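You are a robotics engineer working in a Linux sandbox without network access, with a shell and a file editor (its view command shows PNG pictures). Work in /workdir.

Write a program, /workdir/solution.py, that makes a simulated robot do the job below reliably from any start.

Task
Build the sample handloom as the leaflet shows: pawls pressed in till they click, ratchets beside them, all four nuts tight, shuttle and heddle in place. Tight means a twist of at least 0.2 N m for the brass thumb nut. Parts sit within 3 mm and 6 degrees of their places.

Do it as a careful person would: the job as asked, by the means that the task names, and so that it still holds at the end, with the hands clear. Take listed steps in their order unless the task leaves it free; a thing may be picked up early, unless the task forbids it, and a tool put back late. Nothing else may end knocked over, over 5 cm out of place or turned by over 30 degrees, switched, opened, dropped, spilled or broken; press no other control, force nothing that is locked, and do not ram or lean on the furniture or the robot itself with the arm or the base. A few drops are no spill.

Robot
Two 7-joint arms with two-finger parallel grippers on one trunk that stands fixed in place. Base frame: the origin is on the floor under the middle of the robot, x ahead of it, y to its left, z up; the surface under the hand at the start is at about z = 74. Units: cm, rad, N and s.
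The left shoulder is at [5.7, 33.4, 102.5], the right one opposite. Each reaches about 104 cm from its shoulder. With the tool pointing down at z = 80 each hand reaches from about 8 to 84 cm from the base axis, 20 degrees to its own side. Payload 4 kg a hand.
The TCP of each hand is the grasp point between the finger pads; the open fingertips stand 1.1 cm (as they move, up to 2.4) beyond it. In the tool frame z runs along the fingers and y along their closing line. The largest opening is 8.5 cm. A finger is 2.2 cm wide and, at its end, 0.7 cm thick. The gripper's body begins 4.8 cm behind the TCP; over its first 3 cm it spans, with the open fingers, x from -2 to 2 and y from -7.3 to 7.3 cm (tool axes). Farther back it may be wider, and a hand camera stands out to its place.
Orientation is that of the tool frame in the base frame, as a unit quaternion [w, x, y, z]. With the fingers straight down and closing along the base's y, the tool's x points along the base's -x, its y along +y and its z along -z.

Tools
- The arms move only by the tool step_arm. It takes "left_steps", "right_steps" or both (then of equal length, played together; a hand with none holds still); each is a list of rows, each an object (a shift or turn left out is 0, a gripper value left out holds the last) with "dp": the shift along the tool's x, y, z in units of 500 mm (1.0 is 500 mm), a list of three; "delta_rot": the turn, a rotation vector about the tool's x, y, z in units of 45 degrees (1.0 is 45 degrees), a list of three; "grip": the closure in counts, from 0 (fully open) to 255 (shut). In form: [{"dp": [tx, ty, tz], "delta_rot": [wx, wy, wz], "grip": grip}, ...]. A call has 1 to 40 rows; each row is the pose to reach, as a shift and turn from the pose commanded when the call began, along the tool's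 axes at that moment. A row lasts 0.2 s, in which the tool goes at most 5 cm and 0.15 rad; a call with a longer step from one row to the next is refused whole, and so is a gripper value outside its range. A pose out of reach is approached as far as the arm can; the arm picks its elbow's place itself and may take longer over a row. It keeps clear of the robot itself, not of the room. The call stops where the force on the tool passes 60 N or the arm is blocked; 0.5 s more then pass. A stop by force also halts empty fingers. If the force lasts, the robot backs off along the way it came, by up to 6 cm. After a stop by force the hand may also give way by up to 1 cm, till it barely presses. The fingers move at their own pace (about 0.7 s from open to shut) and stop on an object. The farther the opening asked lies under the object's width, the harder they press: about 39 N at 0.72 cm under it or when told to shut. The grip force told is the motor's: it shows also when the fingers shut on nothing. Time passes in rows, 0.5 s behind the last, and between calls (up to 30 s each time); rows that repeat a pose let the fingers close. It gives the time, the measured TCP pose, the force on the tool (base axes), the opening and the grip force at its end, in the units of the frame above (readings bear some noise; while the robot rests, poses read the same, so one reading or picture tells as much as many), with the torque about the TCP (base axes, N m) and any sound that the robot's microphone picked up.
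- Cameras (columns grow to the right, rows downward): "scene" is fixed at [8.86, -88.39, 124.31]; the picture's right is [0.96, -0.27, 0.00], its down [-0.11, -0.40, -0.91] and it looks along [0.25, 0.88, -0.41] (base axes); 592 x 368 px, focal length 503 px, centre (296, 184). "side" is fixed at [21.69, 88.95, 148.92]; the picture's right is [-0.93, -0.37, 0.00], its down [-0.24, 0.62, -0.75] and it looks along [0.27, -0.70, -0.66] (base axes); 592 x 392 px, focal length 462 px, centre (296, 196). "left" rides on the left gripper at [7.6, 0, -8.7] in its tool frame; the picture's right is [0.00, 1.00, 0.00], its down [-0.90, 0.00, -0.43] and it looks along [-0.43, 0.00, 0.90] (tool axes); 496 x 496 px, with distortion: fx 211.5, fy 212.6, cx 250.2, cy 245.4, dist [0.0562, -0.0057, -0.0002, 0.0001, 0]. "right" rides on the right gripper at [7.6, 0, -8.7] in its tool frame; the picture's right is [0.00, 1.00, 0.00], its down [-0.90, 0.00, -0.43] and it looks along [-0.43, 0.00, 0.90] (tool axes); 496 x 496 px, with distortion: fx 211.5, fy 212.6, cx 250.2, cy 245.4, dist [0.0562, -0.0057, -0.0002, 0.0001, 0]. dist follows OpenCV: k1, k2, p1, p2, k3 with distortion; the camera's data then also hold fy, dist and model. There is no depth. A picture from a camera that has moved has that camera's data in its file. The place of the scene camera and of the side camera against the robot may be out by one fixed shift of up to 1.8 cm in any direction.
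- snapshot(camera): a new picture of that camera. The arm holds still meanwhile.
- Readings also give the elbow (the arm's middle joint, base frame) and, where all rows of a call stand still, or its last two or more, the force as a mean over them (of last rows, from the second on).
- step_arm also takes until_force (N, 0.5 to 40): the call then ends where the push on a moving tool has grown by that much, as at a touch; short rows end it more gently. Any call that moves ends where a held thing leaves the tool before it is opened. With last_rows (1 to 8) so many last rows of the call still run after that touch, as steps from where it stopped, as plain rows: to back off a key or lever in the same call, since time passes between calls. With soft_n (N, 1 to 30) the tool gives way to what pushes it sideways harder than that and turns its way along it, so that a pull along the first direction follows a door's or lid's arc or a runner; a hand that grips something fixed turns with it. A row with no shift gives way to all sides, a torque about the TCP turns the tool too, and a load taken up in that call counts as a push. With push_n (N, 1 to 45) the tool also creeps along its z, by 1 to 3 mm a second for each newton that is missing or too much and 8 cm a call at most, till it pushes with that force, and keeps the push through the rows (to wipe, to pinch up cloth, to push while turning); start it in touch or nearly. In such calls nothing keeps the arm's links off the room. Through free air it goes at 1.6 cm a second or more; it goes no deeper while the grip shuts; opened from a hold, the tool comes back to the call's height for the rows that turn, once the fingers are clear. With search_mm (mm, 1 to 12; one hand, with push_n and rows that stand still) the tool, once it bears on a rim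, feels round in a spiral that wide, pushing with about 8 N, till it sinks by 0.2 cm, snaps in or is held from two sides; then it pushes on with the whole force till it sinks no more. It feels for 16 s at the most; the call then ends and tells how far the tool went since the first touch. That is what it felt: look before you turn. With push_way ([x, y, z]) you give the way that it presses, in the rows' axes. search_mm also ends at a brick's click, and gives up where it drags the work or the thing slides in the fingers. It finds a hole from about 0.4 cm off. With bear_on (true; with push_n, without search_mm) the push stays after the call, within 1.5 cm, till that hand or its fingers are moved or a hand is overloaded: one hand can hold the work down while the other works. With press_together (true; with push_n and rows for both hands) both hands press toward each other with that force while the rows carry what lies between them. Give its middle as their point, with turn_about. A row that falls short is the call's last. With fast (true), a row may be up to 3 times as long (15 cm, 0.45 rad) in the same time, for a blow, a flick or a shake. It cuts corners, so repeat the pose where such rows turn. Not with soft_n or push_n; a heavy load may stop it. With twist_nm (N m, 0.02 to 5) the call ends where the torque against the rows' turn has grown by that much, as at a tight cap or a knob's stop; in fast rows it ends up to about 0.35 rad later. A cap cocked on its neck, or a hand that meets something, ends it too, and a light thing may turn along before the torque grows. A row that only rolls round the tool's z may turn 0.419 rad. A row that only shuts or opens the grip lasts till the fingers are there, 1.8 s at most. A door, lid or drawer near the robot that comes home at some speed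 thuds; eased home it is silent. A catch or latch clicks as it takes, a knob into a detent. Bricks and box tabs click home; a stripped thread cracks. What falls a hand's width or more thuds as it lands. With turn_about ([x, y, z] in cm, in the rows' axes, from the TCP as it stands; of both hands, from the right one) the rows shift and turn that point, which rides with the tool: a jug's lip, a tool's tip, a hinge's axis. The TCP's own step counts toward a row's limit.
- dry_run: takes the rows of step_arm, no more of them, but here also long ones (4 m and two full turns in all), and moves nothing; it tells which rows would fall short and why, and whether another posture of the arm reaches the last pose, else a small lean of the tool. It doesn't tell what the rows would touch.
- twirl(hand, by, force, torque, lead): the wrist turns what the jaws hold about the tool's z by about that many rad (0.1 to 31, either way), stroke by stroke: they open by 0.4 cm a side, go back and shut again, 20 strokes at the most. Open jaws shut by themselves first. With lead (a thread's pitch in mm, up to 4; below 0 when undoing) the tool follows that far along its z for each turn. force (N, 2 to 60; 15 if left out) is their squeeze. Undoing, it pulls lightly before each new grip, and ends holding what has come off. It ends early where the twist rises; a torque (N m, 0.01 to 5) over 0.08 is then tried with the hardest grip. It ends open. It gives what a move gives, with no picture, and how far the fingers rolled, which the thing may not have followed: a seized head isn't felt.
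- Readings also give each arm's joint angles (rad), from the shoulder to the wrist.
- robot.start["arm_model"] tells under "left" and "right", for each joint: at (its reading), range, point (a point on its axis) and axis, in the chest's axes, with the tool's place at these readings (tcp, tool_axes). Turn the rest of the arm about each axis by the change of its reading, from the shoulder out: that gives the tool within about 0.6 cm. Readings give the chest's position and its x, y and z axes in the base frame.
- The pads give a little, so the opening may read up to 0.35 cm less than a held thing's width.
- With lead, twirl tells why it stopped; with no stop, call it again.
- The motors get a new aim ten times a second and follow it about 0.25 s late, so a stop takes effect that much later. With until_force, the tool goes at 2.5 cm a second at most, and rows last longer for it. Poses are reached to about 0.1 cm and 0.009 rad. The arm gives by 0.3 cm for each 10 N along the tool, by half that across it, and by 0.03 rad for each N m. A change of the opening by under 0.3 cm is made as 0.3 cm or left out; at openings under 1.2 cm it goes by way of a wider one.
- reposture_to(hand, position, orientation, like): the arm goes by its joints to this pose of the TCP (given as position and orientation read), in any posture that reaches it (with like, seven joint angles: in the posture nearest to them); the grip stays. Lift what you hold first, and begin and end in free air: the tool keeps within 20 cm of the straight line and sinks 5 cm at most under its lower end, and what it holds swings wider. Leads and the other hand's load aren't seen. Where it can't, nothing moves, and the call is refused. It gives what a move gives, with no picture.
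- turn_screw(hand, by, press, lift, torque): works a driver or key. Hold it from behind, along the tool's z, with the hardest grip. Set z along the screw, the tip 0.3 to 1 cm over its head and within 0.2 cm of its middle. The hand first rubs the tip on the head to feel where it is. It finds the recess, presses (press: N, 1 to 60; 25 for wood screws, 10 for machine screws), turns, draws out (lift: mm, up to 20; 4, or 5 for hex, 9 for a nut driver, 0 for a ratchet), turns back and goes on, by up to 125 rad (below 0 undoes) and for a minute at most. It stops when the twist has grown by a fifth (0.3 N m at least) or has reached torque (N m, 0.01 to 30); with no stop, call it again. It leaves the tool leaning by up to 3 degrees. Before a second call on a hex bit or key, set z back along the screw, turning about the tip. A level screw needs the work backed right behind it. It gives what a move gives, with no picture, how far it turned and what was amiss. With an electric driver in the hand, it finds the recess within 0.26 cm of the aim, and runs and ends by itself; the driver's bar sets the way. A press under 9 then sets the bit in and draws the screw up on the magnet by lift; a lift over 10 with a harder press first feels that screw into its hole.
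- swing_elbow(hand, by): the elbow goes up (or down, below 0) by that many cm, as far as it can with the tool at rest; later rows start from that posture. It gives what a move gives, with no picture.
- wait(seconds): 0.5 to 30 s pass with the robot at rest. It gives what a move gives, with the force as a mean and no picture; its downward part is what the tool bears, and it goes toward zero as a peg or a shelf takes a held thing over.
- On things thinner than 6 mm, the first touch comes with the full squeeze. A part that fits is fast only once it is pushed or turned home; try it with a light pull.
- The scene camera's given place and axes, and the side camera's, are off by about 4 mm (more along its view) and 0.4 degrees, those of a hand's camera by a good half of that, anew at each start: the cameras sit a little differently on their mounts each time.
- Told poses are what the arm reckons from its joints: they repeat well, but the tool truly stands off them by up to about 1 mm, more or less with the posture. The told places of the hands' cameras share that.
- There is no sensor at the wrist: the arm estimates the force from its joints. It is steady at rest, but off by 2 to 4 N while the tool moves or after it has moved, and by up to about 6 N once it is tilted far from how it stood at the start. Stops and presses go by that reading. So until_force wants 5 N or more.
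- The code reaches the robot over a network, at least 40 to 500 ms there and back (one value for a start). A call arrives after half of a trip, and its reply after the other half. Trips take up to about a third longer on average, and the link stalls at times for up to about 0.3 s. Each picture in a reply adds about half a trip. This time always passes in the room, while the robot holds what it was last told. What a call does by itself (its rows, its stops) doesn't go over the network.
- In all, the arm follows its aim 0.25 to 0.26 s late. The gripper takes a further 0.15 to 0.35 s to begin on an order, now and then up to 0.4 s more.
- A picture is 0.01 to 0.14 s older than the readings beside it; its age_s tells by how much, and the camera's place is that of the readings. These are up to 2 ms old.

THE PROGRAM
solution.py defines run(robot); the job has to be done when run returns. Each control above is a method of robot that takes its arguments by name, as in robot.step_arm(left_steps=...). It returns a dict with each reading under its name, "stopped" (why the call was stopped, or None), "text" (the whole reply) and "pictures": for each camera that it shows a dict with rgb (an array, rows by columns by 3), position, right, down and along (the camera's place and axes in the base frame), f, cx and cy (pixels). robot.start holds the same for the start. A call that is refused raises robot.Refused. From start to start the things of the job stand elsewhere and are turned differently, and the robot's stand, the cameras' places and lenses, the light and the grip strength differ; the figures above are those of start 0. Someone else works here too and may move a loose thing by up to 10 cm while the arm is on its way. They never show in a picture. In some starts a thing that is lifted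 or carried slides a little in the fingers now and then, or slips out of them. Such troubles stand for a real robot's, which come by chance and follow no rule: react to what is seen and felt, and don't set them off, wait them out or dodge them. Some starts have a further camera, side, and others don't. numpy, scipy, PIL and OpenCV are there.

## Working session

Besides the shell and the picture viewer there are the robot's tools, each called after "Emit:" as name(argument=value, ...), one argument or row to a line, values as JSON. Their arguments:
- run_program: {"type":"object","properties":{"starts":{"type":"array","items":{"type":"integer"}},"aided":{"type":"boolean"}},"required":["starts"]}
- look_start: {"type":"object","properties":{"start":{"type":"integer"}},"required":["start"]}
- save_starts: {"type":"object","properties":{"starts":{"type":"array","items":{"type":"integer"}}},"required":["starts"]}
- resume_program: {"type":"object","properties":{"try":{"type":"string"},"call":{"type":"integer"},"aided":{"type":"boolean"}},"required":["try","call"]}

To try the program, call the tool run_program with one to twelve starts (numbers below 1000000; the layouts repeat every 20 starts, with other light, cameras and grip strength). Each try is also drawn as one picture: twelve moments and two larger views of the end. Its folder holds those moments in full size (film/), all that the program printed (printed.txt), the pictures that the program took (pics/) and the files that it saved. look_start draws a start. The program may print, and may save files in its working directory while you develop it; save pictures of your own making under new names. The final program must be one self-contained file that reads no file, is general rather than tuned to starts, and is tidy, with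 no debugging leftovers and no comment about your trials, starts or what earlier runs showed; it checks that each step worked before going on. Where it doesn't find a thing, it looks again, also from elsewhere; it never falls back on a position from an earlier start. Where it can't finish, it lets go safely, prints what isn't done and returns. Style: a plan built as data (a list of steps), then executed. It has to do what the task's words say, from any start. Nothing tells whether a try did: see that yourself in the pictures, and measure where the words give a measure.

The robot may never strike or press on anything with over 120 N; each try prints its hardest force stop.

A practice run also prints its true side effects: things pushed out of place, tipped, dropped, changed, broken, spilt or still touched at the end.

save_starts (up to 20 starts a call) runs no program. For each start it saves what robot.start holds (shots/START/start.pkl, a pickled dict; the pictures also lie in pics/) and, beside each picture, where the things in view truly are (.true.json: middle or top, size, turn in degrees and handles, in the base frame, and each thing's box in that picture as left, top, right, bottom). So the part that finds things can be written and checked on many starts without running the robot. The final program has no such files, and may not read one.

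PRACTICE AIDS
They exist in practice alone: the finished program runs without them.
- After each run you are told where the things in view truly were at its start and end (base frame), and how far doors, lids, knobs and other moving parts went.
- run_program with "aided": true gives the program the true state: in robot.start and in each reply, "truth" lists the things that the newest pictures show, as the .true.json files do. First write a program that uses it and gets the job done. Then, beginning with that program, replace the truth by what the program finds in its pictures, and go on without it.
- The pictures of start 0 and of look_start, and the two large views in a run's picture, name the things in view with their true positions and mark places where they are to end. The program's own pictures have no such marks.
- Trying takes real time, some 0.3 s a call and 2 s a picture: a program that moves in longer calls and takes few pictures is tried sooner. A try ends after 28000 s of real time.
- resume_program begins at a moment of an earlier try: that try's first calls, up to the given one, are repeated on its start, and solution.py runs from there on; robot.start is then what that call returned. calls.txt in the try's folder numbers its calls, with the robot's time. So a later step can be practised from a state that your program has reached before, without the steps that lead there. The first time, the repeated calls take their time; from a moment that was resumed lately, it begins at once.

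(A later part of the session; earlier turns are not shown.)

```bash
cd /workdir && cat src/a_geom.py src/b_kit.py
```

```text
"""Builds the sample handloom from its kit with two arms and their hand cameras.

Lengths are in cm, angles in degrees unless named otherwise; a pose is a 4 x 4 matrix.
"""
import itertools
from dataclasses import dataclass, field

import cv2
import numpy as np
from scipy import ndimage
from scipy.spatial.transform import Rotation

# ---------------------------------------------------------------- poses and solids

X, Y, Z = np.eye(3)
norm = np.linalg.norm
inv = np.linalg.inv


def unit(v):
    return v / np.maximum(norm(v, axis=-1, keepdims=True), 1e-9)


def shift(*xyz):
    T = np.eye(4)
    T[:3, 3] = np.ravel(xyz)
    return T


def spin(rotvec):
    T = np.eye(4)
    T[:3, :3] = cv2.Rodrigues(np.asarray(rotvec, float))[0]
    return T


def turn(axis, degrees):
    return spin(np.radians(degrees) * np.asarray(axis, float))


def frame(origin, y, z):
    """The pose with this origin and z axis whose y axis is nearest to y."""
    T = shift(origin)
    z = unit(np.asarray(z, float))
    x = unit(np.cross(y, z))
    T[:3, :3] = np.column_stack([x, np.cross(z, x), z])
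    return T


def apply(T, points):
    return np.asarray(points) @ T[:3, :3].T + T[:3, 3]


def rotvec_between(A, B):
    """The turn from A to B about A's axes, in rad."""
    return Rotation.from_matrix(A[:3, :3].T @ B[:3, :3]).as_rotvec()


def gap(A, B):
    """Distance and angle between two poses."""
    return norm(A[:3, 3] - B[:3, 3]), np.degrees(norm(rotvec_between(A, B)))


def blend(A, B, share):
    T = A @ spin(share * rotvec_between(A, B))
    T[:3, 3] = A[:3, 3] + share * (B[:3, 3] - A[:3, 3])
    return T


def nudged(T, twist):
    """T turned about its own origin (rad) and shifted, both along the room's axes."""
    out = spin(twist[:3]) @ T
    out[:3, 3] = T[:3, 3] + twist[3:]
    return out


def at_height(T, z):
    return shift(0, 0, z - T[2, 3]) @ T


def tilt_of(axis):
    return np.degrees(np.arccos(np.clip(axis[2], -1, 1)))


class Solids:
    """A union of boxes and of rods (cylinders along their own z)."""

    def __init__(self, poses=(), halves=(), is_rod=()):
        self.poses = np.asarray(poses, float).reshape(-1, 4, 4)
        self.halves = np.asarray(halves, float).reshape(-1, 3)
        self.is_rod = np.asarray(is_rod, bool)

    def __len__(self):
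        return len(self.halves)

    def __add__(self, other):
        return Solids(np.concatenate([self.poses, other.poses]), np.concatenate([self.halves, other.halves]),
                      np.concatenate([self.is_rod, other.is_rod]))

    def __getitem__(self, keep):
        return Solids(self.poses[keep], self.halves[keep], self.is_rod[keep])

    def moved(self, T):
        return Solids(T @ self.poses, self.halves, self.is_rod)

    def local(self, points):
        return (points[None] - self.poses[:, None, :3, 3]) @ self.poses[:, :3, :3]

    def distances(self, points):
        """Signed distance from each solid (rows) to each point (columns)."""
        p = np.abs(self.local(np.atleast_2d(points)))
        q = p - self.halves[:, None]
        rod = self.is_rod
        q[rod, :, 0] = np.hypot(p[rod, :, 0], p[rod, :, 1]) - self.halves[rod, :1]
        q[rod, :, 1] = -1e3
        return np.sqrt((np.maximum(q, 0) ** 2).sum(2)) + np.minimum(q.max(2), 0)

    def distance(self, points):
        return self.distances(points).min(0, initial=1e3)

    def near(self, point, radius):
        return self[self.distances(point)[:, 0] < radius]

    def hides(self, points, eye, slack=0.03):
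        """Which points a solid hides from the eye."""
        o = self.local(points)
        d = self.local(eye[None]) - o
        d[np.abs(d) < 1e-9] = 1e-9
        half = self.halves[:, None] - slack
        a, b = (-half - o) / d, (half - o) / d
        enter, leave = np.minimum(a, b).max(2), np.maximum(a, b).min(2)
        rod = self.is_rod
        o, d = o[rod, :, :2], d[rod, :, :2]
        dd = (d * d).sum(2)
        mid = -(o * d).sum(2) / dd
        chord = mid ** 2 - ((o * o).sum(2) - half[rod, :, 0] ** 2) / dd
        chord = np.sign(chord) * np.sqrt(np.abs(chord))
        enter[rod], leave[rod] = np.maximum(enter[rod], mid - chord), np.minimum(leave[rod], mid + chord)
        return (np.maximum(enter, 0) < np.minimum(leave, 1)).any(0)

    def skin(self, step):
        """Points on the outside, about a step apart."""
        out = []
        for T, half, rod in zip(self.poses, self.halves, self.is_rod):
            axes = [np.linspace(-h, h, int(np.ceil(2 * h / step)) + 1) for h in half]
            p = np.stack(np.meshgrid(*axes), -1).reshape(-1, 3)
            p = p[(np.abs(p) > half - 1e-6).any(1)]
            if rod:
                p[:, :2] = unit(p[:, :2]) * np.abs(p[:, :2]).max(1, keepdims=True)
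            out.append(apply(T, p))
        out = np.concatenate(out)
        return out[self.distance(out) > -0.05]


def union(items):
    return sum(items, Solids())


def span(extent):
    return np.array([-extent, extent] if np.isscalar(extent) else sorted(extent), float)


def box(x, y, z):
    """A box from its extents, each a pair of limits or a half width."""
    limits = np.array([span(x), span(y), span(z)])
    return Solids(shift(limits.mean(1)), np.diff(limits)[:, 0] / 2, [False])


def rod(axis, extent, radius, through=(0, 0, 0)):
    low, high = span(extent)
    T = frame(np.add(through, axis * (low + high) / 2), np.roll(axis, -1), axis)
    return Solids(T, [radius, radius, (high - low) / 2], [True])


def bar(a, b, half_x, half_y):
    """A box from point a to point b, both in a plane of constant x."""
    a, b = np.array(a, float), np.array(b, float)
    return Solids(frame((a + b) / 2, np.cross(b - a, X), b - a), [half_x, half_y, norm(b - a) / 2], [False])


def circle(T, radius, step):
    angle = np.linspace(0, 2 * np.pi, max(12, int(2 * np.pi * radius / step)), endpoint=False)
    c, s, o = np.cos(angle), np.sin(angle), np.zeros_like(angle)
    return apply(T, radius * np.c_[c, s, o]), np.c_[-s, c, o] @ T[:3, :3].T


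class Shape:
    """A rigid thing: its solids, the round holes in its faces, and points on its edges."""

    def __init__(self, solids, holes=(), step=0.35):
        self.solids, self.step = solids, step
        self.skin = solids.skin(0.6)
        self.size = norm(self.skin, axis=1).max()
        found = [self._edges_of(i) for i in range(len(solids))]
        found += [circle(shift(centre), radius, 0.2) for centre, radius in holes]
        self.points, self.tangents = (np.concatenate(column) for column in zip(*found))
        self.holes = np.array([centre for centre, _ in holes]).reshape(-1, 3)

    def _edges_of(self, i):
        T, half = self.solids.poses[i], self.solids.halves[i]
        if self.solids.is_rod[i]:
            ends = [circle(T @ shift(0, 0, side * half[2]), half[0], self.step) for side in (-1, 1)]
            return [np.concatenate(column) for column in zip(*ends)]
        points, tangents = [], []
        for a, sb, sc in itertools.product(range(3), (-1, 1), (-1, 1)):
            b, c = (a + 1) % 3, (a + 2) % 3
            count = max(1, round(2 * half[a] / self.step))
            p = np.zeros((count, 3))
            p[:, a] = half[a] * ((2 * np.arange(count) + 1) / count - 1)
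            p[:, b], p[:, c] = sb * half[b], sc * half[c]
            p = apply(T, p)
            filled = sum(self.solids.distance(p + 0.01 * (u * T[:3, b] + v * T[:3, c])) < 0
                         for u, v in itertools.product((-1, 1), repeat=2))
            p = p[filled % 2 == 1]
            points.append(p)
            tangents.append(np.tile(T[:3, a], (len(p), 1)))
        return np.concatenate(points), np.concatenate(tangents)

    def outline(self, eye):
        """Edge points and their tangents that show from the eye, in the shape's frame."""
        points, tangents = [self.points], [self.tangents]
        rods = self.solids[self.solids.is_rod]
        for T, (radius, _, half), e in zip(rods.poses, rods.halves, rods.local(eye[None])[:, 0]):
            count = max(1, round(2 * half / self.step))
            z = half * ((2 * np.arange(count) + 1) / count - 1)
            spread = np.arccos(min(1, radius / max(norm(e[:2]), 1e-6)))
            for angle in np.arctan2(e[1], e[0]) + np.array([-spread, spread]):
                points.append(apply(T, np.outer(z, Z) + radius * np.array([np.cos(angle), np.sin(angle), 0])))
                tangents.append(np.tile(T[:3, 2], (count, 1)))
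        points, tangents = np.concatenate(points), np.concatenate(tangents)
        shows = ~self.solids.hides(points, eye, 0.01)
        return points[shows], tangents[shows]


# ---------------------------------------------------------------- the kit and the hand

TABLE_Z, BOARD_TOP = 74.0, 0.8
STUD_X, STUD_Y, STUD_TOP = 7.2, 11.5, 8.2
SOCKET_X, SOCKET_Y = 7.06, -14.15
AXLE_X, SHUTTLE_X = 10.0, -3.8
BASE_THICK = 1.6
SIDES = (-1, 1)


def make_base():
    z = (-BASE_THICK, 0)
    socket = (SOCKET_Y - 0.63, SOCKET_Y + 0.63)
    solids = box(12.5, (8.5, 13.2), z) + box(12.5, (-8.5, socket[1]), z) + box(12.5, (socket[0], -15.65), z)
    solids += box(SOCKET_X - 0.63, socket, z)
    for s in SIDES:
        solids += box((7 * s, 12.5 * s), 8.5, z) + box(((SOCKET_X + 0.63) * s, 12.5 * s), socket, z)
        solids += union(rod(Z, (0, STUD_TOP), 0.3, (s * STUD_X, t * STUD_Y, 0)) for t in SIDES)
    return Shape(solids, step=0.6)


def make_cheek():
    solids = box(12.2, 1, (-2.5, 1.0))
    for s in SIDES:
        for x0, x1, top in ((1.25, 2.35, 2.5), (2.35, 5.27, 1.9), (5.27, 9.37, 2.5), (9.37, 10.63, 1.65), (10.63, 12.2, 2.5)):
            solids += box((s * x0, s * x1), 1, (1.0, top))
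        solids += box(1.25, (0.57 * s, s), (1.0, 2.5))
    return Shape(solids, [((s * STUD_X, 0, 2.5), 0.36) for s in SIDES], step=0.5)


def make_beam():
    sections = (((13.5, 12.85), 1.0), ((12.85, -13.3), 0.55), (10.4, 1.3), (8.75, 1.55), ((-13.3, -14.6), 2.1), ((-14.6, -16.4), 1.5))
    return Shape(union(rod(Y, extent, radius) for extent, radius in sections), step=0.5)


def make_bearing():
    solids = box(2.9, 1, (-0.4, 0.7)) + box((-2.9, 0.3), 1, (-0.7, -0.4)) + box((1.7, 2.9), 1, (-0.7, -0.4))
    return Shape(solids, [((-1.8, 0, 0.7 * s), 0.36) for s in SIDES])


def make_post():
    solids = box(1.15, 0.45, (-2.7, -1.4)) + box(1.8, 1, (-1.4, -0.3)) + box(1.8, (0.55, 1), (-0.3, 2.7))
    return Shape(solids + union(box((0.68 * s, 1.8 * s), (-1, 0.55), (-0.3, 2.7)) for s in SIDES))


def make_heddle():
    solids = union(box(0.6, 11.95, (3.0 * s, 4.4 * s)) + box(0.6, (10.15 * s, 11.95 * s), 3.0) for s in SIDES)
    return Shape(solids, step=0.6)


BASE, CHEEK, BEAM, BEARING, POST, HEDDLE = make_base(), make_cheek(), make_beam(), make_bearing(), make_post(), make_heddle()
PAWL = Shape(box(0.6, 0.6, 3.0))
NUT = Shape(rod(Z, 0.8, 1.3), [((0, 0, 0.8 * s), 0.33) for s in SIDES], step=0.25)
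SHUTTLE = Shape(box(1.3, 13.2, 0.3), step=0.6)


def finger_tip(opening):
    """How far the fingertips stand beyond the TCP."""
    return np.sqrt(5.75 ** 2 - (opening / 2 - 0.57) ** 2) - 3.3


def fingers(opening):
    """The pads and the links that carry them, in the tool's frame."""
    tip, pad = finger_tip(opening), opening / 2
    knuckle = np.interp(opening, (0, 4, 8.5), (-6.4, -7.3, -8.8))
    out = Solids()
    for s in SIDES:
        joint = (0, s * (pad + 2.55), tip - 5.1)
        out += box(1.1, (s * pad, s * (pad + 0.75)), (tip - 3.8, tip))
        out += bar((0, s * (pad + 0.6), tip - 3.6), joint, 1.4, 0.7)
        out += bar((0, s * (pad + 0.75), tip - 4.1), (0, s * 1.3, -7.8), 1.95, 0.6)
        out += bar(joint, (0, s * 6.1, knuckle), 1.4, 0.7)
    return out


PALM = box(3.0, 3.8, (-6.3, -9)) + box(1.4, 6.7, (-7.5, -9.5)) + rod(Z, (-8, -14), 3.8)
WRIST = (rod(Z, (-14, -34), 4.7) + box((3.5, 10.3), 1.8, (-7.8, -13)) + box((4, 7.5), 4.6, (-14, -18.5))
         + box((-6, -3.5), 2.2, (-8, -13)))
```

```bash
cd /workdir && cat src/c_vision.py src/d_arm.py
```

```text
# ---------------------------------------------------------------- pictures and edge fitting

class View:
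    """One picture with its camera. The mount is the camera's measured error on its bracket."""

    def __init__(self, picture, mount=None, blockers=Solids()):
        self.rgb = picture["rgb"]
        self.smooth = cv2.GaussianBlur(self.rgb.astype(np.float32), (0, 0), 0.7)
        self.told = frame(picture["position"], picture["down"], picture["along"])
        self.mount = np.eye(4) if mount is None else mount
        self.blockers = blockers
        self.focal = np.array([picture["f"], picture.get("fy", picture["f"])])
        self.centre = np.array([picture["cx"], picture["cy"]]) - 0.5
        self.k1, self.k2 = picture.get("dist", (0, 0))[:2]

    @property
    def pose(self):
        return self.told @ self.mount

    @property
    def eye(self):
        return self.pose[:3, 3]

    def project(self, points):
        T = self.pose
        c = (points - T[:3, 3]) @ T[:3, :3]
        xy = c[..., :2] / np.maximum(c[..., 2:], 0.1)
        r2 = np.minimum((xy ** 2).sum(-1, keepdims=True), 4)
        return xy * (1 + self.k1 * r2 + self.k2 * r2 ** 2) * self.focal + self.centre

    def rays(self, pixels):
        xy = seen = (np.asarray(pixels, float) - self.centre) / self.focal
        for _ in range(6):
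            r2 = (xy ** 2).sum(-1, keepdims=True)
            xy = seen / (1 + self.k1 * r2 + self.k2 * r2 ** 2)
        return unit(np.concatenate([xy, np.ones_like(r2)], -1) @ self.pose[:3, :3].T)

    def on_plane(self, pixels, z):
        rays = self.rays(pixels)
        return self.eye + rays * (z - self.eye[2]) / np.minimum(rays[..., 2:], -1e-3)

    def shows(self, points, others=Solids()):
        """Which points lie in the picture with nothing in front of them."""
        pixels = self.project(points)
        ok = ((pixels > 4) & (pixels < np.array(self.rgb.shape[1::-1]) - 5)).all(-1)
        ok[ok] = ~(self.blockers.hides(points[ok], self.eye, -0.15) | others.hides(points[ok], self.eye, 0.06))
        return ok

    def sample(self, pixels, image=None):
        image = self.smooth if image is None else image
        flat = np.float32(pixels).reshape(-1, 2)
        padded = np.concatenate([flat, np.zeros((-len(flat) % 256 + 256, 2), np.float32)]).reshape(-1, 256, 2)
        values = cv2.remap(image, padded, None, cv2.INTER_LINEAR, borderMode=cv2.BORDER_REPLICATE)
        return values.reshape(-1, *image.shape[2:])[:len(flat)].reshape(pixels.shape[:-1] + image.shape[2:])


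@dataclass
class Edges:
    """A shape's edge points in one picture, and the nearest edge of the picture across each."""
    points: np.ndarray
    pixels: np.ndarray
    slopes: np.ndarray
    misses: np.ndarray
    strengths: np.ndarray


def match_edges(view, shape, T, others, reach):
    points, tangents = shape.outline(apply(inv(T), view.eye))
    points, tangents = apply(T, points), tangents @ T[:3, :3].T
    keep = norm(np.cross(tangents, unit(points - view.eye)), axis=1) > 0.25
    keep[keep] = view.shows(points[keep], others)
    points, tangents = points[keep], tangents[keep]
    pixels = view.project(points)
    along = unit(view.project(points + 0.01 * tangents) - pixels)
    across = along[:, ::-1] * (1, -1)
    slopes = np.stack([((view.project(points + 0.01 * axis) - pixels) * across).sum(1) for axis in (X, Y, Z)], 1) * 100
    offsets = np.arange(-reach - 1.5, reach + 1.6, 0.5)
    line = pixels[:, None] + offsets[:, None] * across[:, None]
    profile = sum(view.sample(line + side * along[:, None]) for side in (-1.2, 0, 1.2)) / 3
    change = norm(profile[:, 2:] - profile[:, :-2], axis=2)
    contrast = change / (20 + profile[:, 1:-1].mean(2))
    peak = (change[:, 1:-1] >= change[:, :-2]) & (change[:, 1:-1] > change[:, 2:])
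    merit = peak * np.sqrt(np.minimum(contrast[:, 1:-1], 0.3)) * np.exp(-0.5 * (offsets[2:-2] / reach * 1.3) ** 2)
    rows, best = np.arange(len(points)), merit.argmax(1) + 1
    a, b, c = (change[rows, best + k] for k in (-1, 0, 1))
    fine = np.clip(0.25 * (a - c) / np.minimum(a - 2 * b + c, -1e-6), -0.25, 0.25)
    strengths = np.clip((contrast[rows, best] - 0.025) / 0.06, 0, 1) * (merit.max(1) > 0)
    return Edges(points, pixels, slopes, offsets[best + 1] + fine, strengths)


def trust(edges, reach):
    return edges.strengths / (1 + (edges.misses / (0.1 * reach ** 2 + 0.3)) ** 2) ** 2


def leeway(turn_deg, shift_cm, T=np.eye(4)):
    """The weight that holds a fit near its first guess, from spreads about and along T's axes."""
    weights = np.zeros((6, 6))
    for at, spread in ((0, np.radians(turn_deg)), (3, shift_cm)):
        weights[at:at + 3, at:at + 3] = T[:3, :3] @ np.diag(np.ones(3) / np.square(spread)) @ T[:3, :3].T
    return weights


FREE = leeway(30, 2)
ON_LEVEL = leeway((0.05, 0.05, 20), (2, 2, 0.05))
EDGE_NOISE = 1.0


@dataclass
class Fit:
    pose: np.ndarray
    support: float
    count: int


def twist_between(A, B):
    return np.r_[A[:3, :3] @ rotvec_between(A, B), B[:3, 3] - A[:3, 3]]


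def fit_pose(views, shape, guess, others=Solids(), hold=FREE, reaches=(6, 4, 3, 2, 2), start=None):
    """Moves the shape from the guess till its edges lie on those of the pictures."""
    T = guess if start is None else start
    for reach in reaches:
        normal, pull = hold.copy(), -hold @ twist_between(guess, T)
        for view in views:
            edges = match_edges(view, shape, T, others, reach)
            rows = np.c_[np.cross(edges.points - T[:3, 3], edges.slopes), edges.slopes]
            weighted = rows.T * trust(edges, reach) / EDGE_NOISE ** 2
            normal += weighted @ rows
            pull += weighted @ edges.misses
        T = nudged(T, np.linalg.solve(normal, pull))
    return rate_pose(views, shape, T, others)


def rate_pose(views, shape, T, others=Solids()):
    """The share of the shape's edge points that lie on edges of the pictures."""
    found = [match_edges(view, shape, T, others, 2) for view in views]
    hits = np.concatenate([edges.strengths * np.exp(-0.5 * (edges.misses / 0.8) ** 2) for edges in found])
    return Fit(T, hits.sum() / (len(hits) + 3), len(hits))


def fit_mount(views, shape, T, others, height_spread):
    """Finds a hand camera's error on its bracket from pictures of one level thing. Returns its pose."""
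    first, hold = T, np.zeros((12, 12))
    hold[:6, :6], hold[6:, 6:] = leeway((0.03, 0.03, 20), (3, 3, height_spread)), leeway(0.15, 0.1)
    mount = views[0].mount
    for reach in (8, 8, 6, 5, 4, 3, 2, 2, 2, 2):
        normal, pull = hold.copy(), -hold @ np.r_[twist_between(first, T), twist_between(np.eye(4), mount)]
        for view in views:
            edges = match_edges(view, shape, T, others, reach)
            axes = view.told[:3, :3]
            rows = np.c_[np.cross(edges.points - T[:3, 3], edges.slopes), edges.slopes,
                         -np.cross(edges.points - view.eye, edges.slopes) @ axes, -edges.slopes @ axes]
            weighted = rows.T * trust(edges, reach) / EDGE_NOISE ** 2
            normal += weighted @ rows
            pull += weighted @ edges.misses
        step = np.linalg.solve(normal, pull)
        T = nudged(T, step[:6])
        mount[:] = nudged(mount, step[6:])
    return T


# ---------------------------------------------------------------- arms

class Trouble(Exception):
    """A step did not go as meant."""


DOWN = turn(Y, 180)
CAMERA = frame((7.6, 0, -8.7), (-0.902, 0, -0.431), (-0.431, 0, 0.902))
WIDE = 8.5


class Kinematics:
    """One arm's joints, from the model that the robot gives."""

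    def __init__(self, model, chest, side):
        self.zero, self.limits = np.array(model["at"]), np.array(model["range"])
        self.points = apply(chest, model["point"])
        self.axes = unit(np.array(model["axis"])) @ chest[:3, :3].T
        self.tool = chest @ frame(model["tcp"], *model["tool_axes"][1:])
        self.side, self.shoulder = side, self.points[1]

    def forward(self, q):
        """The tool's pose and the points and axes of the joints."""
        R, p, points, axes = np.eye(3), np.zeros(3), [], []
        for point, axis, angle in zip(self.points, self.axes, q - self.zero):
            points.append(R @ point + p)
            axes.append(R @ axis)
            R = R @ cv2.Rodrigues(axis * angle)[0]
            p = points[-1] - R @ point
        T = shift(p)
        T[:3, :3] = R
        return T @ self.tool, np.array(points), np.array(axes)

    def solve(self, T, q, rounds=30, elbow=None):
        """The joints nearest to q that reach T, with the third joint held at elbow if that is given."""
        q = np.array(q, float)
        free = np.ones(7)
        if elbow is not None:
            q[2], free[2] = elbow, 0
        for _ in range(rounds):
            now, points, axes = self.forward(q)
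            error = np.r_[now[:3, :3] @ cv2.Rodrigues(now[:3, :3].T @ T[:3, :3])[0][:, 0], (T - now)[:3, 3] / 30]
            if norm(error) < 2e-3:
                return q
            J = np.r_[axes.T, np.cross(axes, now[:3, 3] - points).T / 30] * free
            step = J.T @ np.linalg.solve(J @ J.T + 1e-3 * np.eye(6), error)
            q += step * min(1, 0.6 / norm(step))
            q[3] = max(q[3], 0.1)
        return None

    def margin(self, q):
        """How far the joints are from their limits and from a stretched arm, in rad."""
        return -1 if q is None else min((q - self.limits[:, 0]).min(), (self.limits[:, 1] - q).min(), q[3] - 0.25)

    def posture(self, T, wanted=0.15):
        """Easy joint angles for a tool pose, elbow up and a little out; None if it is out of reach."""
        wrist = apply(T, (0, 0, -30.95)) - self.shoulder
        if not 26 < norm(wrist) < 73:
            return None
        bearing = np.arctan2(wrist[1], wrist[0]) * -self.side
        for elbow in (-0.6, -1.1, 0.0, -1.6):
            q = self.solve(T, (bearing - 0.1, 0.8, elbow, 1.4, 0.4, 1.2, 0.0), elbow=elbow)
            if q is not None:
                q = (q + np.pi) % (2 * np.pi) - np.pi
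                if self.margin(q) > wanted:
                    return q
        return None

    def track(self, poses, q):
        """The joints at the end of a path and the least margin on the way."""
        least = 9
        for T in poses:
            q = self.solve(T, q, 10)
            least = min(least, self.margin(q))
            if q is None:
                break
        return q, least


def between(A, B, step_cm, step_deg=8):
    """Poses from just after A up to B."""
    distance, angle = gap(A, B)
    count = max(1, int(np.ceil(max(distance / step_cm, angle / step_deg))))
    return [blend(A, B, k / count) for k in range(1, count + 1)]


class Hand:
    """One arm with its gripper and camera, and the latest readings of them."""

    def __init__(self, robot, name):
        self.robot, self.name, self.side = robot, name, 1 if name == "left" else -1
        start = robot.start
        chest = frame(start["chest position"], *start["chest axes"][1:])
        self.arm = Kinematics(start["arm_model"][name], chest, self.side)
        self.mount = np.eye(4)
        self.read(start)
        self.aim = self.pose

    def read(self, reply):
        w, x, y, z = reply[self.name + "_orientation"]
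        self.pose = shift(reply[self.name + "_position"]) @ spin(Rotation.from_quat([x, y, z, w]).as_rotvec())
        self.joints = np.array(reply[self.name + "_joint angles"])
        self.opening = reply[self.name + "_grip_width"]
        self.force = np.array(reply[self.name + "_wrist_force"])
        self.moment = np.array(reply[self.name + "_moment"])
        self.reply = reply

    def call(self, control, **arguments):
        """Runs a control that leaves the tool wherever it ends."""
        self.read(getattr(self.robot, control)(hand=self.name, **arguments))
        self.aim = self.pose
        return self.reply

    def play(self, poses, opening=None, **options):
        """Takes the tool through the poses, one a row. Returns why it was stopped, or None."""
        for first in range(0, len(poses), 40):
            part = poses[first:first + 40]
            rows = [{"dp": list(apply(inv(self.aim), T[:3, 3]) / 50),
                     "delta_rot": list(rotvec_between(self.aim, T) / (np.pi / 4))} for T in part]
            if opening is not None:
                rows[0]["grip"] = int(np.clip(round(255 * (1 - opening / WIDE)), 0, 255))
            self.read(self.robot.step_arm(**{self.name + "_steps": rows}, **options))
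            distance, angle = gap(part[-1], self.pose)
            astray = distance > 0.5 or angle > 2 or "push_n" in options or "soft_n" in options
            self.aim = self.pose if self.reply["stopped"] or astray else part[-1]
            if self.reply["stopped"]:
                return self.reply["stopped"]
        return None

    def move(self, T, step_cm=4.5, **options):
        return self.play(between(self.aim, T, step_cm), **options)

    def crossing(self, goal, joints):
        """A level path round the shoulder to the goal, turning the way that the wrist allows."""
        start, hub = self.aim, self.arm.shoulder[:2]
        a, b = (complex(*(T[:2, 3] - hub)) for T in (start, goal))
        sweep = np.angle(b / a)
        change = goal[:3, :3] @ start[:3, :3].T
        yaw = np.arctan2(change[1, 0] - change[0, 1], change[0, 0] + change[1, 1])
        by_joints = -self.side * (joints - self.joints)[[0, 2, 4, 6]] @ (1, -0.7, 0.7, 1)
        yaw += 2 * np.pi * round((by_joints - yaw) / (2 * np.pi))
        untwisted = spin(-yaw * Z) @ goal
        length = np.hypot(abs(abs(b) - abs(a)) + abs(sweep) * max(abs(a), abs(b)), goal[2, 3] - start[2, 3])
        count = int(max(length / 4, (abs(yaw) + norm(rotvec_between(start, untwisted))) / 0.14)) + 1
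        path = []
        for share in np.arange(1, count + 1) / count:
            T = spin(share * yaw * Z) @ blend(start, untwisted, share)
            point = (abs(a) + share * (abs(b) - abs(a))) * np.exp(1j * (np.angle(a) + share * sweep))
            T[:2, 3] = hub + (point.real, point.imag)
            path.append(T)
        return path

    def reposture(self, T, joints):
        x, y, z, w = Rotation.from_matrix(T[:3, :3]).as_quat()
        self.call("reposture_to", position=list(T[:3, 3]), orientation=[w, x, y, z], like=list(joints))

    def grip(self, opening):
        self.play([self.aim], opening)

    def look(self):
        picture = self.robot.snapshot(camera=self.name)["pictures"][self.name]
        return View(picture, self.mount, (fingers(self.opening) + PALM).moved(self.pose))
```

```bash
cd /workdir && cat dev/exp.py dev/e5.py dev/dbg.py dev/devlib.py dev/mk.sh; cat tab.py
```

```text
def travel(H,T,z=95,opening=None):
    q=H.arm.posture(T); top=at_height(T,max(z,T[2,3]))
    up=at_height(H.aim,max(z,H.aim[2,3]))
    path=between(H.aim,up,4.5); a=H.aim; H.aim=up; path+=H.crossing(top,q); H.aim=a; path+=between(top,T,4.5)
    qe,m=H.arm.track(path,H.joints)
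    assert m>0.03,(m,qe,q)
    st=H.play(path,opening)
    if st or abs(qe-H.joints).max()>0.15: print("travel",H.name,"plan",q,"pred",qe,"got",H.joints,st or "")
    assert gap(T,H.pose)[0]<0.5
def say(H,tag): print(tag,H.pose[:3,3],'w',H.opening,'F',H.force,'M',H.moment,brief(H.reply))
def calibrate(H,c):
    V=[]
    for yaw,pitch,dx,dy in ((0,0,-7,0),(90,-20,-2,8),(90,20,-2,-12),(180,15,5,0)):
        travel(H,shift(c[0]+dx,c[1]+dy*H.side,94)@turn(Z,yaw*H.side)@turn(Y,-pitch)@DOWN,94);V.append(H.look())
    B=fit_mount(V,BASE,shift(*c),Solids(),0.05);print('base',ypr(B),'mount',ypr(H.mount),rate_pose(V,BASE,B).support)
    return B
def pick(H,T,w,extra=1.4):
    travel(H,shift(0,0,4)@T,opening=w+extra);H.move(T,1,until_force=8);say(H,'down');H.grip(max(w-1,0));say(H,'gripped');
    G=H.pose;H.move(shift(0,0,5)@H.aim,2);return G
def tool_at(P,point,depth,w,yaw):
    p=apply(P,point);return shift(p+Z*(finger_tip(w)-depth))@turn(Z,yaw+ypr(P)[3])@DOWN
def see(H,shape,T,n=1,**k):
    v=H.look();f=fit_pose([v],shape,T,**k);print('  see',ypr(f.pose),'%.2f'%f.support,f.count);return f.pose,v
def drop(H,goal,G,gap0=0.4,depth=1.0,search=True,n=10):
    H.move(shift(0,0,gap0)@goal@inv(G));print('  aim err',(H.pose@G)[:3,3]-goal[:3,3]);H.move(shift(0,0,-depth-gap0)@goal@inv(G),0.3,until_force=6);say(H,'touch');print('  rel',ypr(inv(goal)@H.pose@G))
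def run(robot):
    L,R=Hand(robot,'left'),Hand(robot,'right')
    travel(L,down(30,58,105,60),105)
    B=calibrate(R,(44.5,2.3,76.4))
    for P,sx in ((shift(27.5,-4.5,78),1),(shift(27.5,-10.5,78),-1)):
        T=tool_at(P,(0,0,3),1.8,1.2,-90)
        travel(R,shift(0,0,6)@T,opening=3);P,v=see(R,PAWL,P,hold=leeway(0.05,(1,1,0.05)))
        T=tool_at(P,(0,0,3),1.8,1.2,-90)
        G=inv(pick(R,T,1.2))@P
        goal=B@shift(sx*SOCKET_X,SOCKET_Y,3.0)
        travel(R,shift(0,0,1)@goal@inv(G),92)
        B,v=see(R,BASE,B,hold=ON_LEVEL);keep(v,f'pawl{sx}');goal=B@shift(sx*SOCKET_X,SOCKET_Y,3.0)
        P=fit_pose([v],PAWL,R.pose@G,hold=leeway((2,0.1,0.1),(0.02,0.3,0.05))).pose;print('in hand',ypr(P),ypr(R.pose@G),'goal',ypr(goal))
        G=inv(R.pose)@P
        if sx<0: goal=shift(0.15,0.15,0)@goal
        drop(R,goal,G,depth=2)
        if sx<0:
            R.play([R.aim]*3,push_n=10,search_mm=4);say(R,'search');print(ypr(inv(goal)@R.pose@G))
        for n in (10,20,30,40):
            R.play([R.aim]*6,push_n=n);say(R,f'push {n}');print(ypr(inv(goal)@R.pose@G))
        R.grip(2.6);say(R,'open');R.move(shift(0,0,5)@R.aim);P,v=see(R,PAWL,shift(0,0,-1.4)@goal,hold=leeway(0.5,(0.1,0.1,1)),others=BASE.solids.moved(B));keep(v,f'pawlin{sx}')
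        B,v=see(R,BASE,B,hold=ON_LEVEL)
    travel(R,down(30,-58,105,-60),105)
    B=calibrate(L,(44.5,2.3,76.4))
    for P,sy in ((shift(44.5,20,77.3),-1),(shift(44.5,25.2,77.3),1)):
        T=tool_at(P,(0,0,2.5),1.3,2,0)
        travel(L,shift(0,0,8)@T,opening=2.9);P,v=see(L,CHEEK,P,hold=ON_LEVEL)
        T=tool_at(P,(0,0,2.5),1.3,2,0)
        G=inv(pick(L,T,2,0.9))@P
        goal=B@shift(0,sy*STUD_Y,2.5+STUD_TOP)
        travel(L,shift(0,0,1)@goal@inv(G),93)
        B,v=see(L,BASE,B,hold=ON_LEVEL,others=CHEEK.solids.moved(L.pose@G));keep(v,f'cheek{sy}');goal=B@shift(0,sy*STUD_Y,2.5+STUD_TOP)
        P=fit_pose([v],CHEEK,L.pose@G,hold=leeway((1,2,1),(0.3,0.05,0.1))).pose;print('in hand',ypr(P),ypr(L.pose@G),'goal',ypr(goal))
        G=inv(L.pose)@P
        if sy>0: goal=shift(0.2,0.1,0)@goal
        drop(L,goal,G,depth=1.5)
        if L.reply['stopped']:
            L.play([L.aim]*3,push_n=8,search_mm=4);say(L,'search');print(ypr(inv(goal)@L.pose@G))
        L.move(shift(0,0,-9)@L.aim,0.5,until_force=8);say(L,'down');print(ypr(inv(goal)@L.pose@G))
        L.grip(3.4);L.move(shift(0,0,6)@L.aim);P,v=see(L,CHEEK,B@shift(0,sy*STUD_Y,2.5),hold=leeway(1,0.3));B,v=see(L,BASE,B,hold=ON_LEVEL)
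    travel(L,down(30,58,105,60),105)
import glob as _g, pickle, sys, os, time
for _f in sorted(_g.glob('/workdir/src/[a-y]_*.py')): exec(compile(open(_f).read(),_f,'exec'))
np.set_printoptions(precision=3,suppress=True,linewidth=170)
CAMT=frame([7.6,0,-8.7],[-0.9022,0,-0.4313],[-0.4313,0,0.9022])
def oldview(f,mount=None,opening=8.52):
    pic=pickle.load(open(f+'.pkl','rb'))['pic']; v=View(pic,mount)
    v.blockers=(fingers(opening)+PALM).moved(v.told@inv(CAMT)); v.name=f.split('/')[-1]; return v
def draw(view,items,others=Solids(),sc=3,crop=True,size=None,reach=2):
    im=cv2.resize(view.rgb[...,::-1],None,fx=sc,fy=sc,interpolation=cv2.INTER_CUBIC); allp=[]
    for shape,T in items:
        e=match_edges(view,shape,T,others,reach); allp.append(view.project(apply(T,shape.skin)))
        for p,m,s in zip(e.pixels,e.misses,e.strengths):
            c=(0,255,0) if s*np.exp(-0.5*(m/0.8)**2)>0.5 else (255,255,0)
            cv2.circle(im,tuple(np.round(((p+0.5)*sc-0.5)*16).astype(int)),14,c,-1,cv2.LINE_AA,4)
    if crop and allp:
        a=np.concatenate(allp); lo=np.clip(a.min(0)-12,0,480);hi=np.clip(a.max(0)+12,16,496)
        im=im[int(lo[1]*sc):int(hi[1]*sc),int(lo[0]*sc):int(hi[0]*sc)]
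    im=cv2.rotate(im,cv2.ROTATE_180)
    if size:
        k=size/max(im.shape[:2]); im=cv2.resize(im,None,fx=k,fy=k,interpolation=cv2.INTER_AREA if k<1 else cv2.INTER_CUBIC)
    return im
def sheet(name,ims,W=1800):
    rows=[];cur=[]
    for im in ims:
        im=im[:,:W]
        if sum(i.shape[1] for i in cur)+im.shape[1]>W: rows.append(cur);cur=[]
        cur.append(im)
    rows.append(cur);out=[]
    for r in rows:
        h=max(i.shape[0] for i in r); a=np.hstack([cv2.copyMakeBorder(i,0,h-len(i),0,0,0) for i in r]); out.append(a)
    w=max(a.shape[1] for a in out)
    cv2.imwrite('/workdir/v/'+name+'.png',np.vstack([cv2.copyMakeBorder(a,0,0,0,w-a.shape[1],0) for a in out]))
def lines(views,shape,T,others=Solids(),reach=3,minn=8,thr=0.05):
    "per straight model edge: how far it should move (part frame)"
    G={}
    for v in views:
        e=match_edges(v,shape,T,others,reach); P=apply(inv(T),e.points);S=e.slopes@T[:3,:3]
        for p,s,m,w in zip(P,S,e.misses,e.strengths):
            a=np.argmin(abs(s)); 
            if abs(s[a])>0.02*norm(s) or w<0.5 or (shape.solids.is_rod.any() and shape.solids[shape.solids.is_rod].distance(p)[0]<0.01): continue
            k=('xyz'[a],)+tuple(np.round(np.delete(p,a),2)+0.0); G.setdefault(k,[]).append((*np.delete(s,a),m))
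    for k in sorted(G):
        A=np.array(G[k])
        if len(A)<minn: continue
        w=np.ones(len(A))
        for _ in range(10):
            N=(A[:,:2].T*w)@A[:,:2]+np.eye(2)*20;x=np.linalg.solve(N,(A[:,:2].T*w)@A[:,2]);r=A[:,2]-A[:,:2]@x;w=1/(1+(r/0.5)**2)
        if (abs(x)>thr).any(): print(k[0],np.array(k[1:]),'->',(np.array(k[1:])+x).round(2),'n',len(A),'sd',np.sqrt(np.diag(inv(N))).round(2),'r %.2f'%np.median(abs(r)))
def ypr(T): return np.r_[T[:3,3],Rotation.from_matrix(T[:3,:3]).as_euler('ZYX',degrees=True)].round(2)
PIC=dict(f=211.5,fy=212.6,cx=250.2,cy=245.4,dist=(0.0562,-0.0057))
def load(f):
    d=pickle.load(open(f if f.endswith('.pkl') else f+'.pkl','rb')); T=d['told']
    v=View(dict(PIC,rgb=cv2.imdecode(d['rgb'],1),position=T[:3,3],down=T[:3,1],along=T[:3,2]),d['mount'],Solids(*d['blockers'])); v.d=d; return v
def raw(v,sc=1.2,c=None,r=None):
    im=v.rgb[...,::-1]
    if c is not None:
        u=np.round(v.project(np.array(c,float))).astype(int); im=cv2.copyMakeBorder(im,r,r,r,r,0)[u[1]:u[1]+2*r,u[0]:u[0]+2*r]
    return cv2.rotate(cv2.resize(im,None,fx=sc,fy=sc,interpolation=cv2.INTER_CUBIC),cv2.ROTATE_180)


import pickle, time
np.set_printoptions(precision=2,suppress=True,linewidth=170)
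def ypr(T): return np.r_[T[:3,3],Rotation.from_matrix(T[:3,:3]).as_euler('ZYX',degrees=True)].round(2)
def brief(rep):
    skip=('left_','right_','chest','left joints','right joints')
    return ' | '.join(l for l in rep['text'].split('\n') if not l.startswith(skip))
def keep(view,name,**kw):
    pickle.dump(dict(rgb=cv2.imencode('.png',view.rgb)[1],told=view.told,mount=view.mount.copy(),blockers=(view.blockers.poses,view.blockers.halves,view.blockers.is_rod),**kw),open(name+'.pkl','wb'))
def down(x,y,z,yaw=0): return shift(x,y,z)@turn(Z,yaw)@DOWN
#!/bin/bash
# mk.sh experiment.py : library + dev helpers + experiment -> solution.py
cd /workdir; cat src/[a-y]_*.py dev/devlib.py "$@" > solution.py; python3 -m py_compile solution.py
import json,glob,pickle
for s in range(20):
    d=pickle.load(open(f'shots/{s}/start.pkl','rb'))
    allt={}
    for f in sorted(glob.glob(f'shots/{s}/pics/*.true.json')):
        for t in json.load(open(f))['things']:
            allt[(t['name'],tuple(t['centre']))]=t
    print('== start',s,list(d['pictures']),d['left_position'],d['right_position'],d['chest position'])
    for k in sorted(allt):
        t=allt[k]; print('   ',t['name'],t['centre'],t['yaw'],t['tilt'],t['foot_top_z'],{a:b for a,b in t.items() if a not in('name','centre','yaw','tilt','foot_top_z','box','size')} or '')
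```

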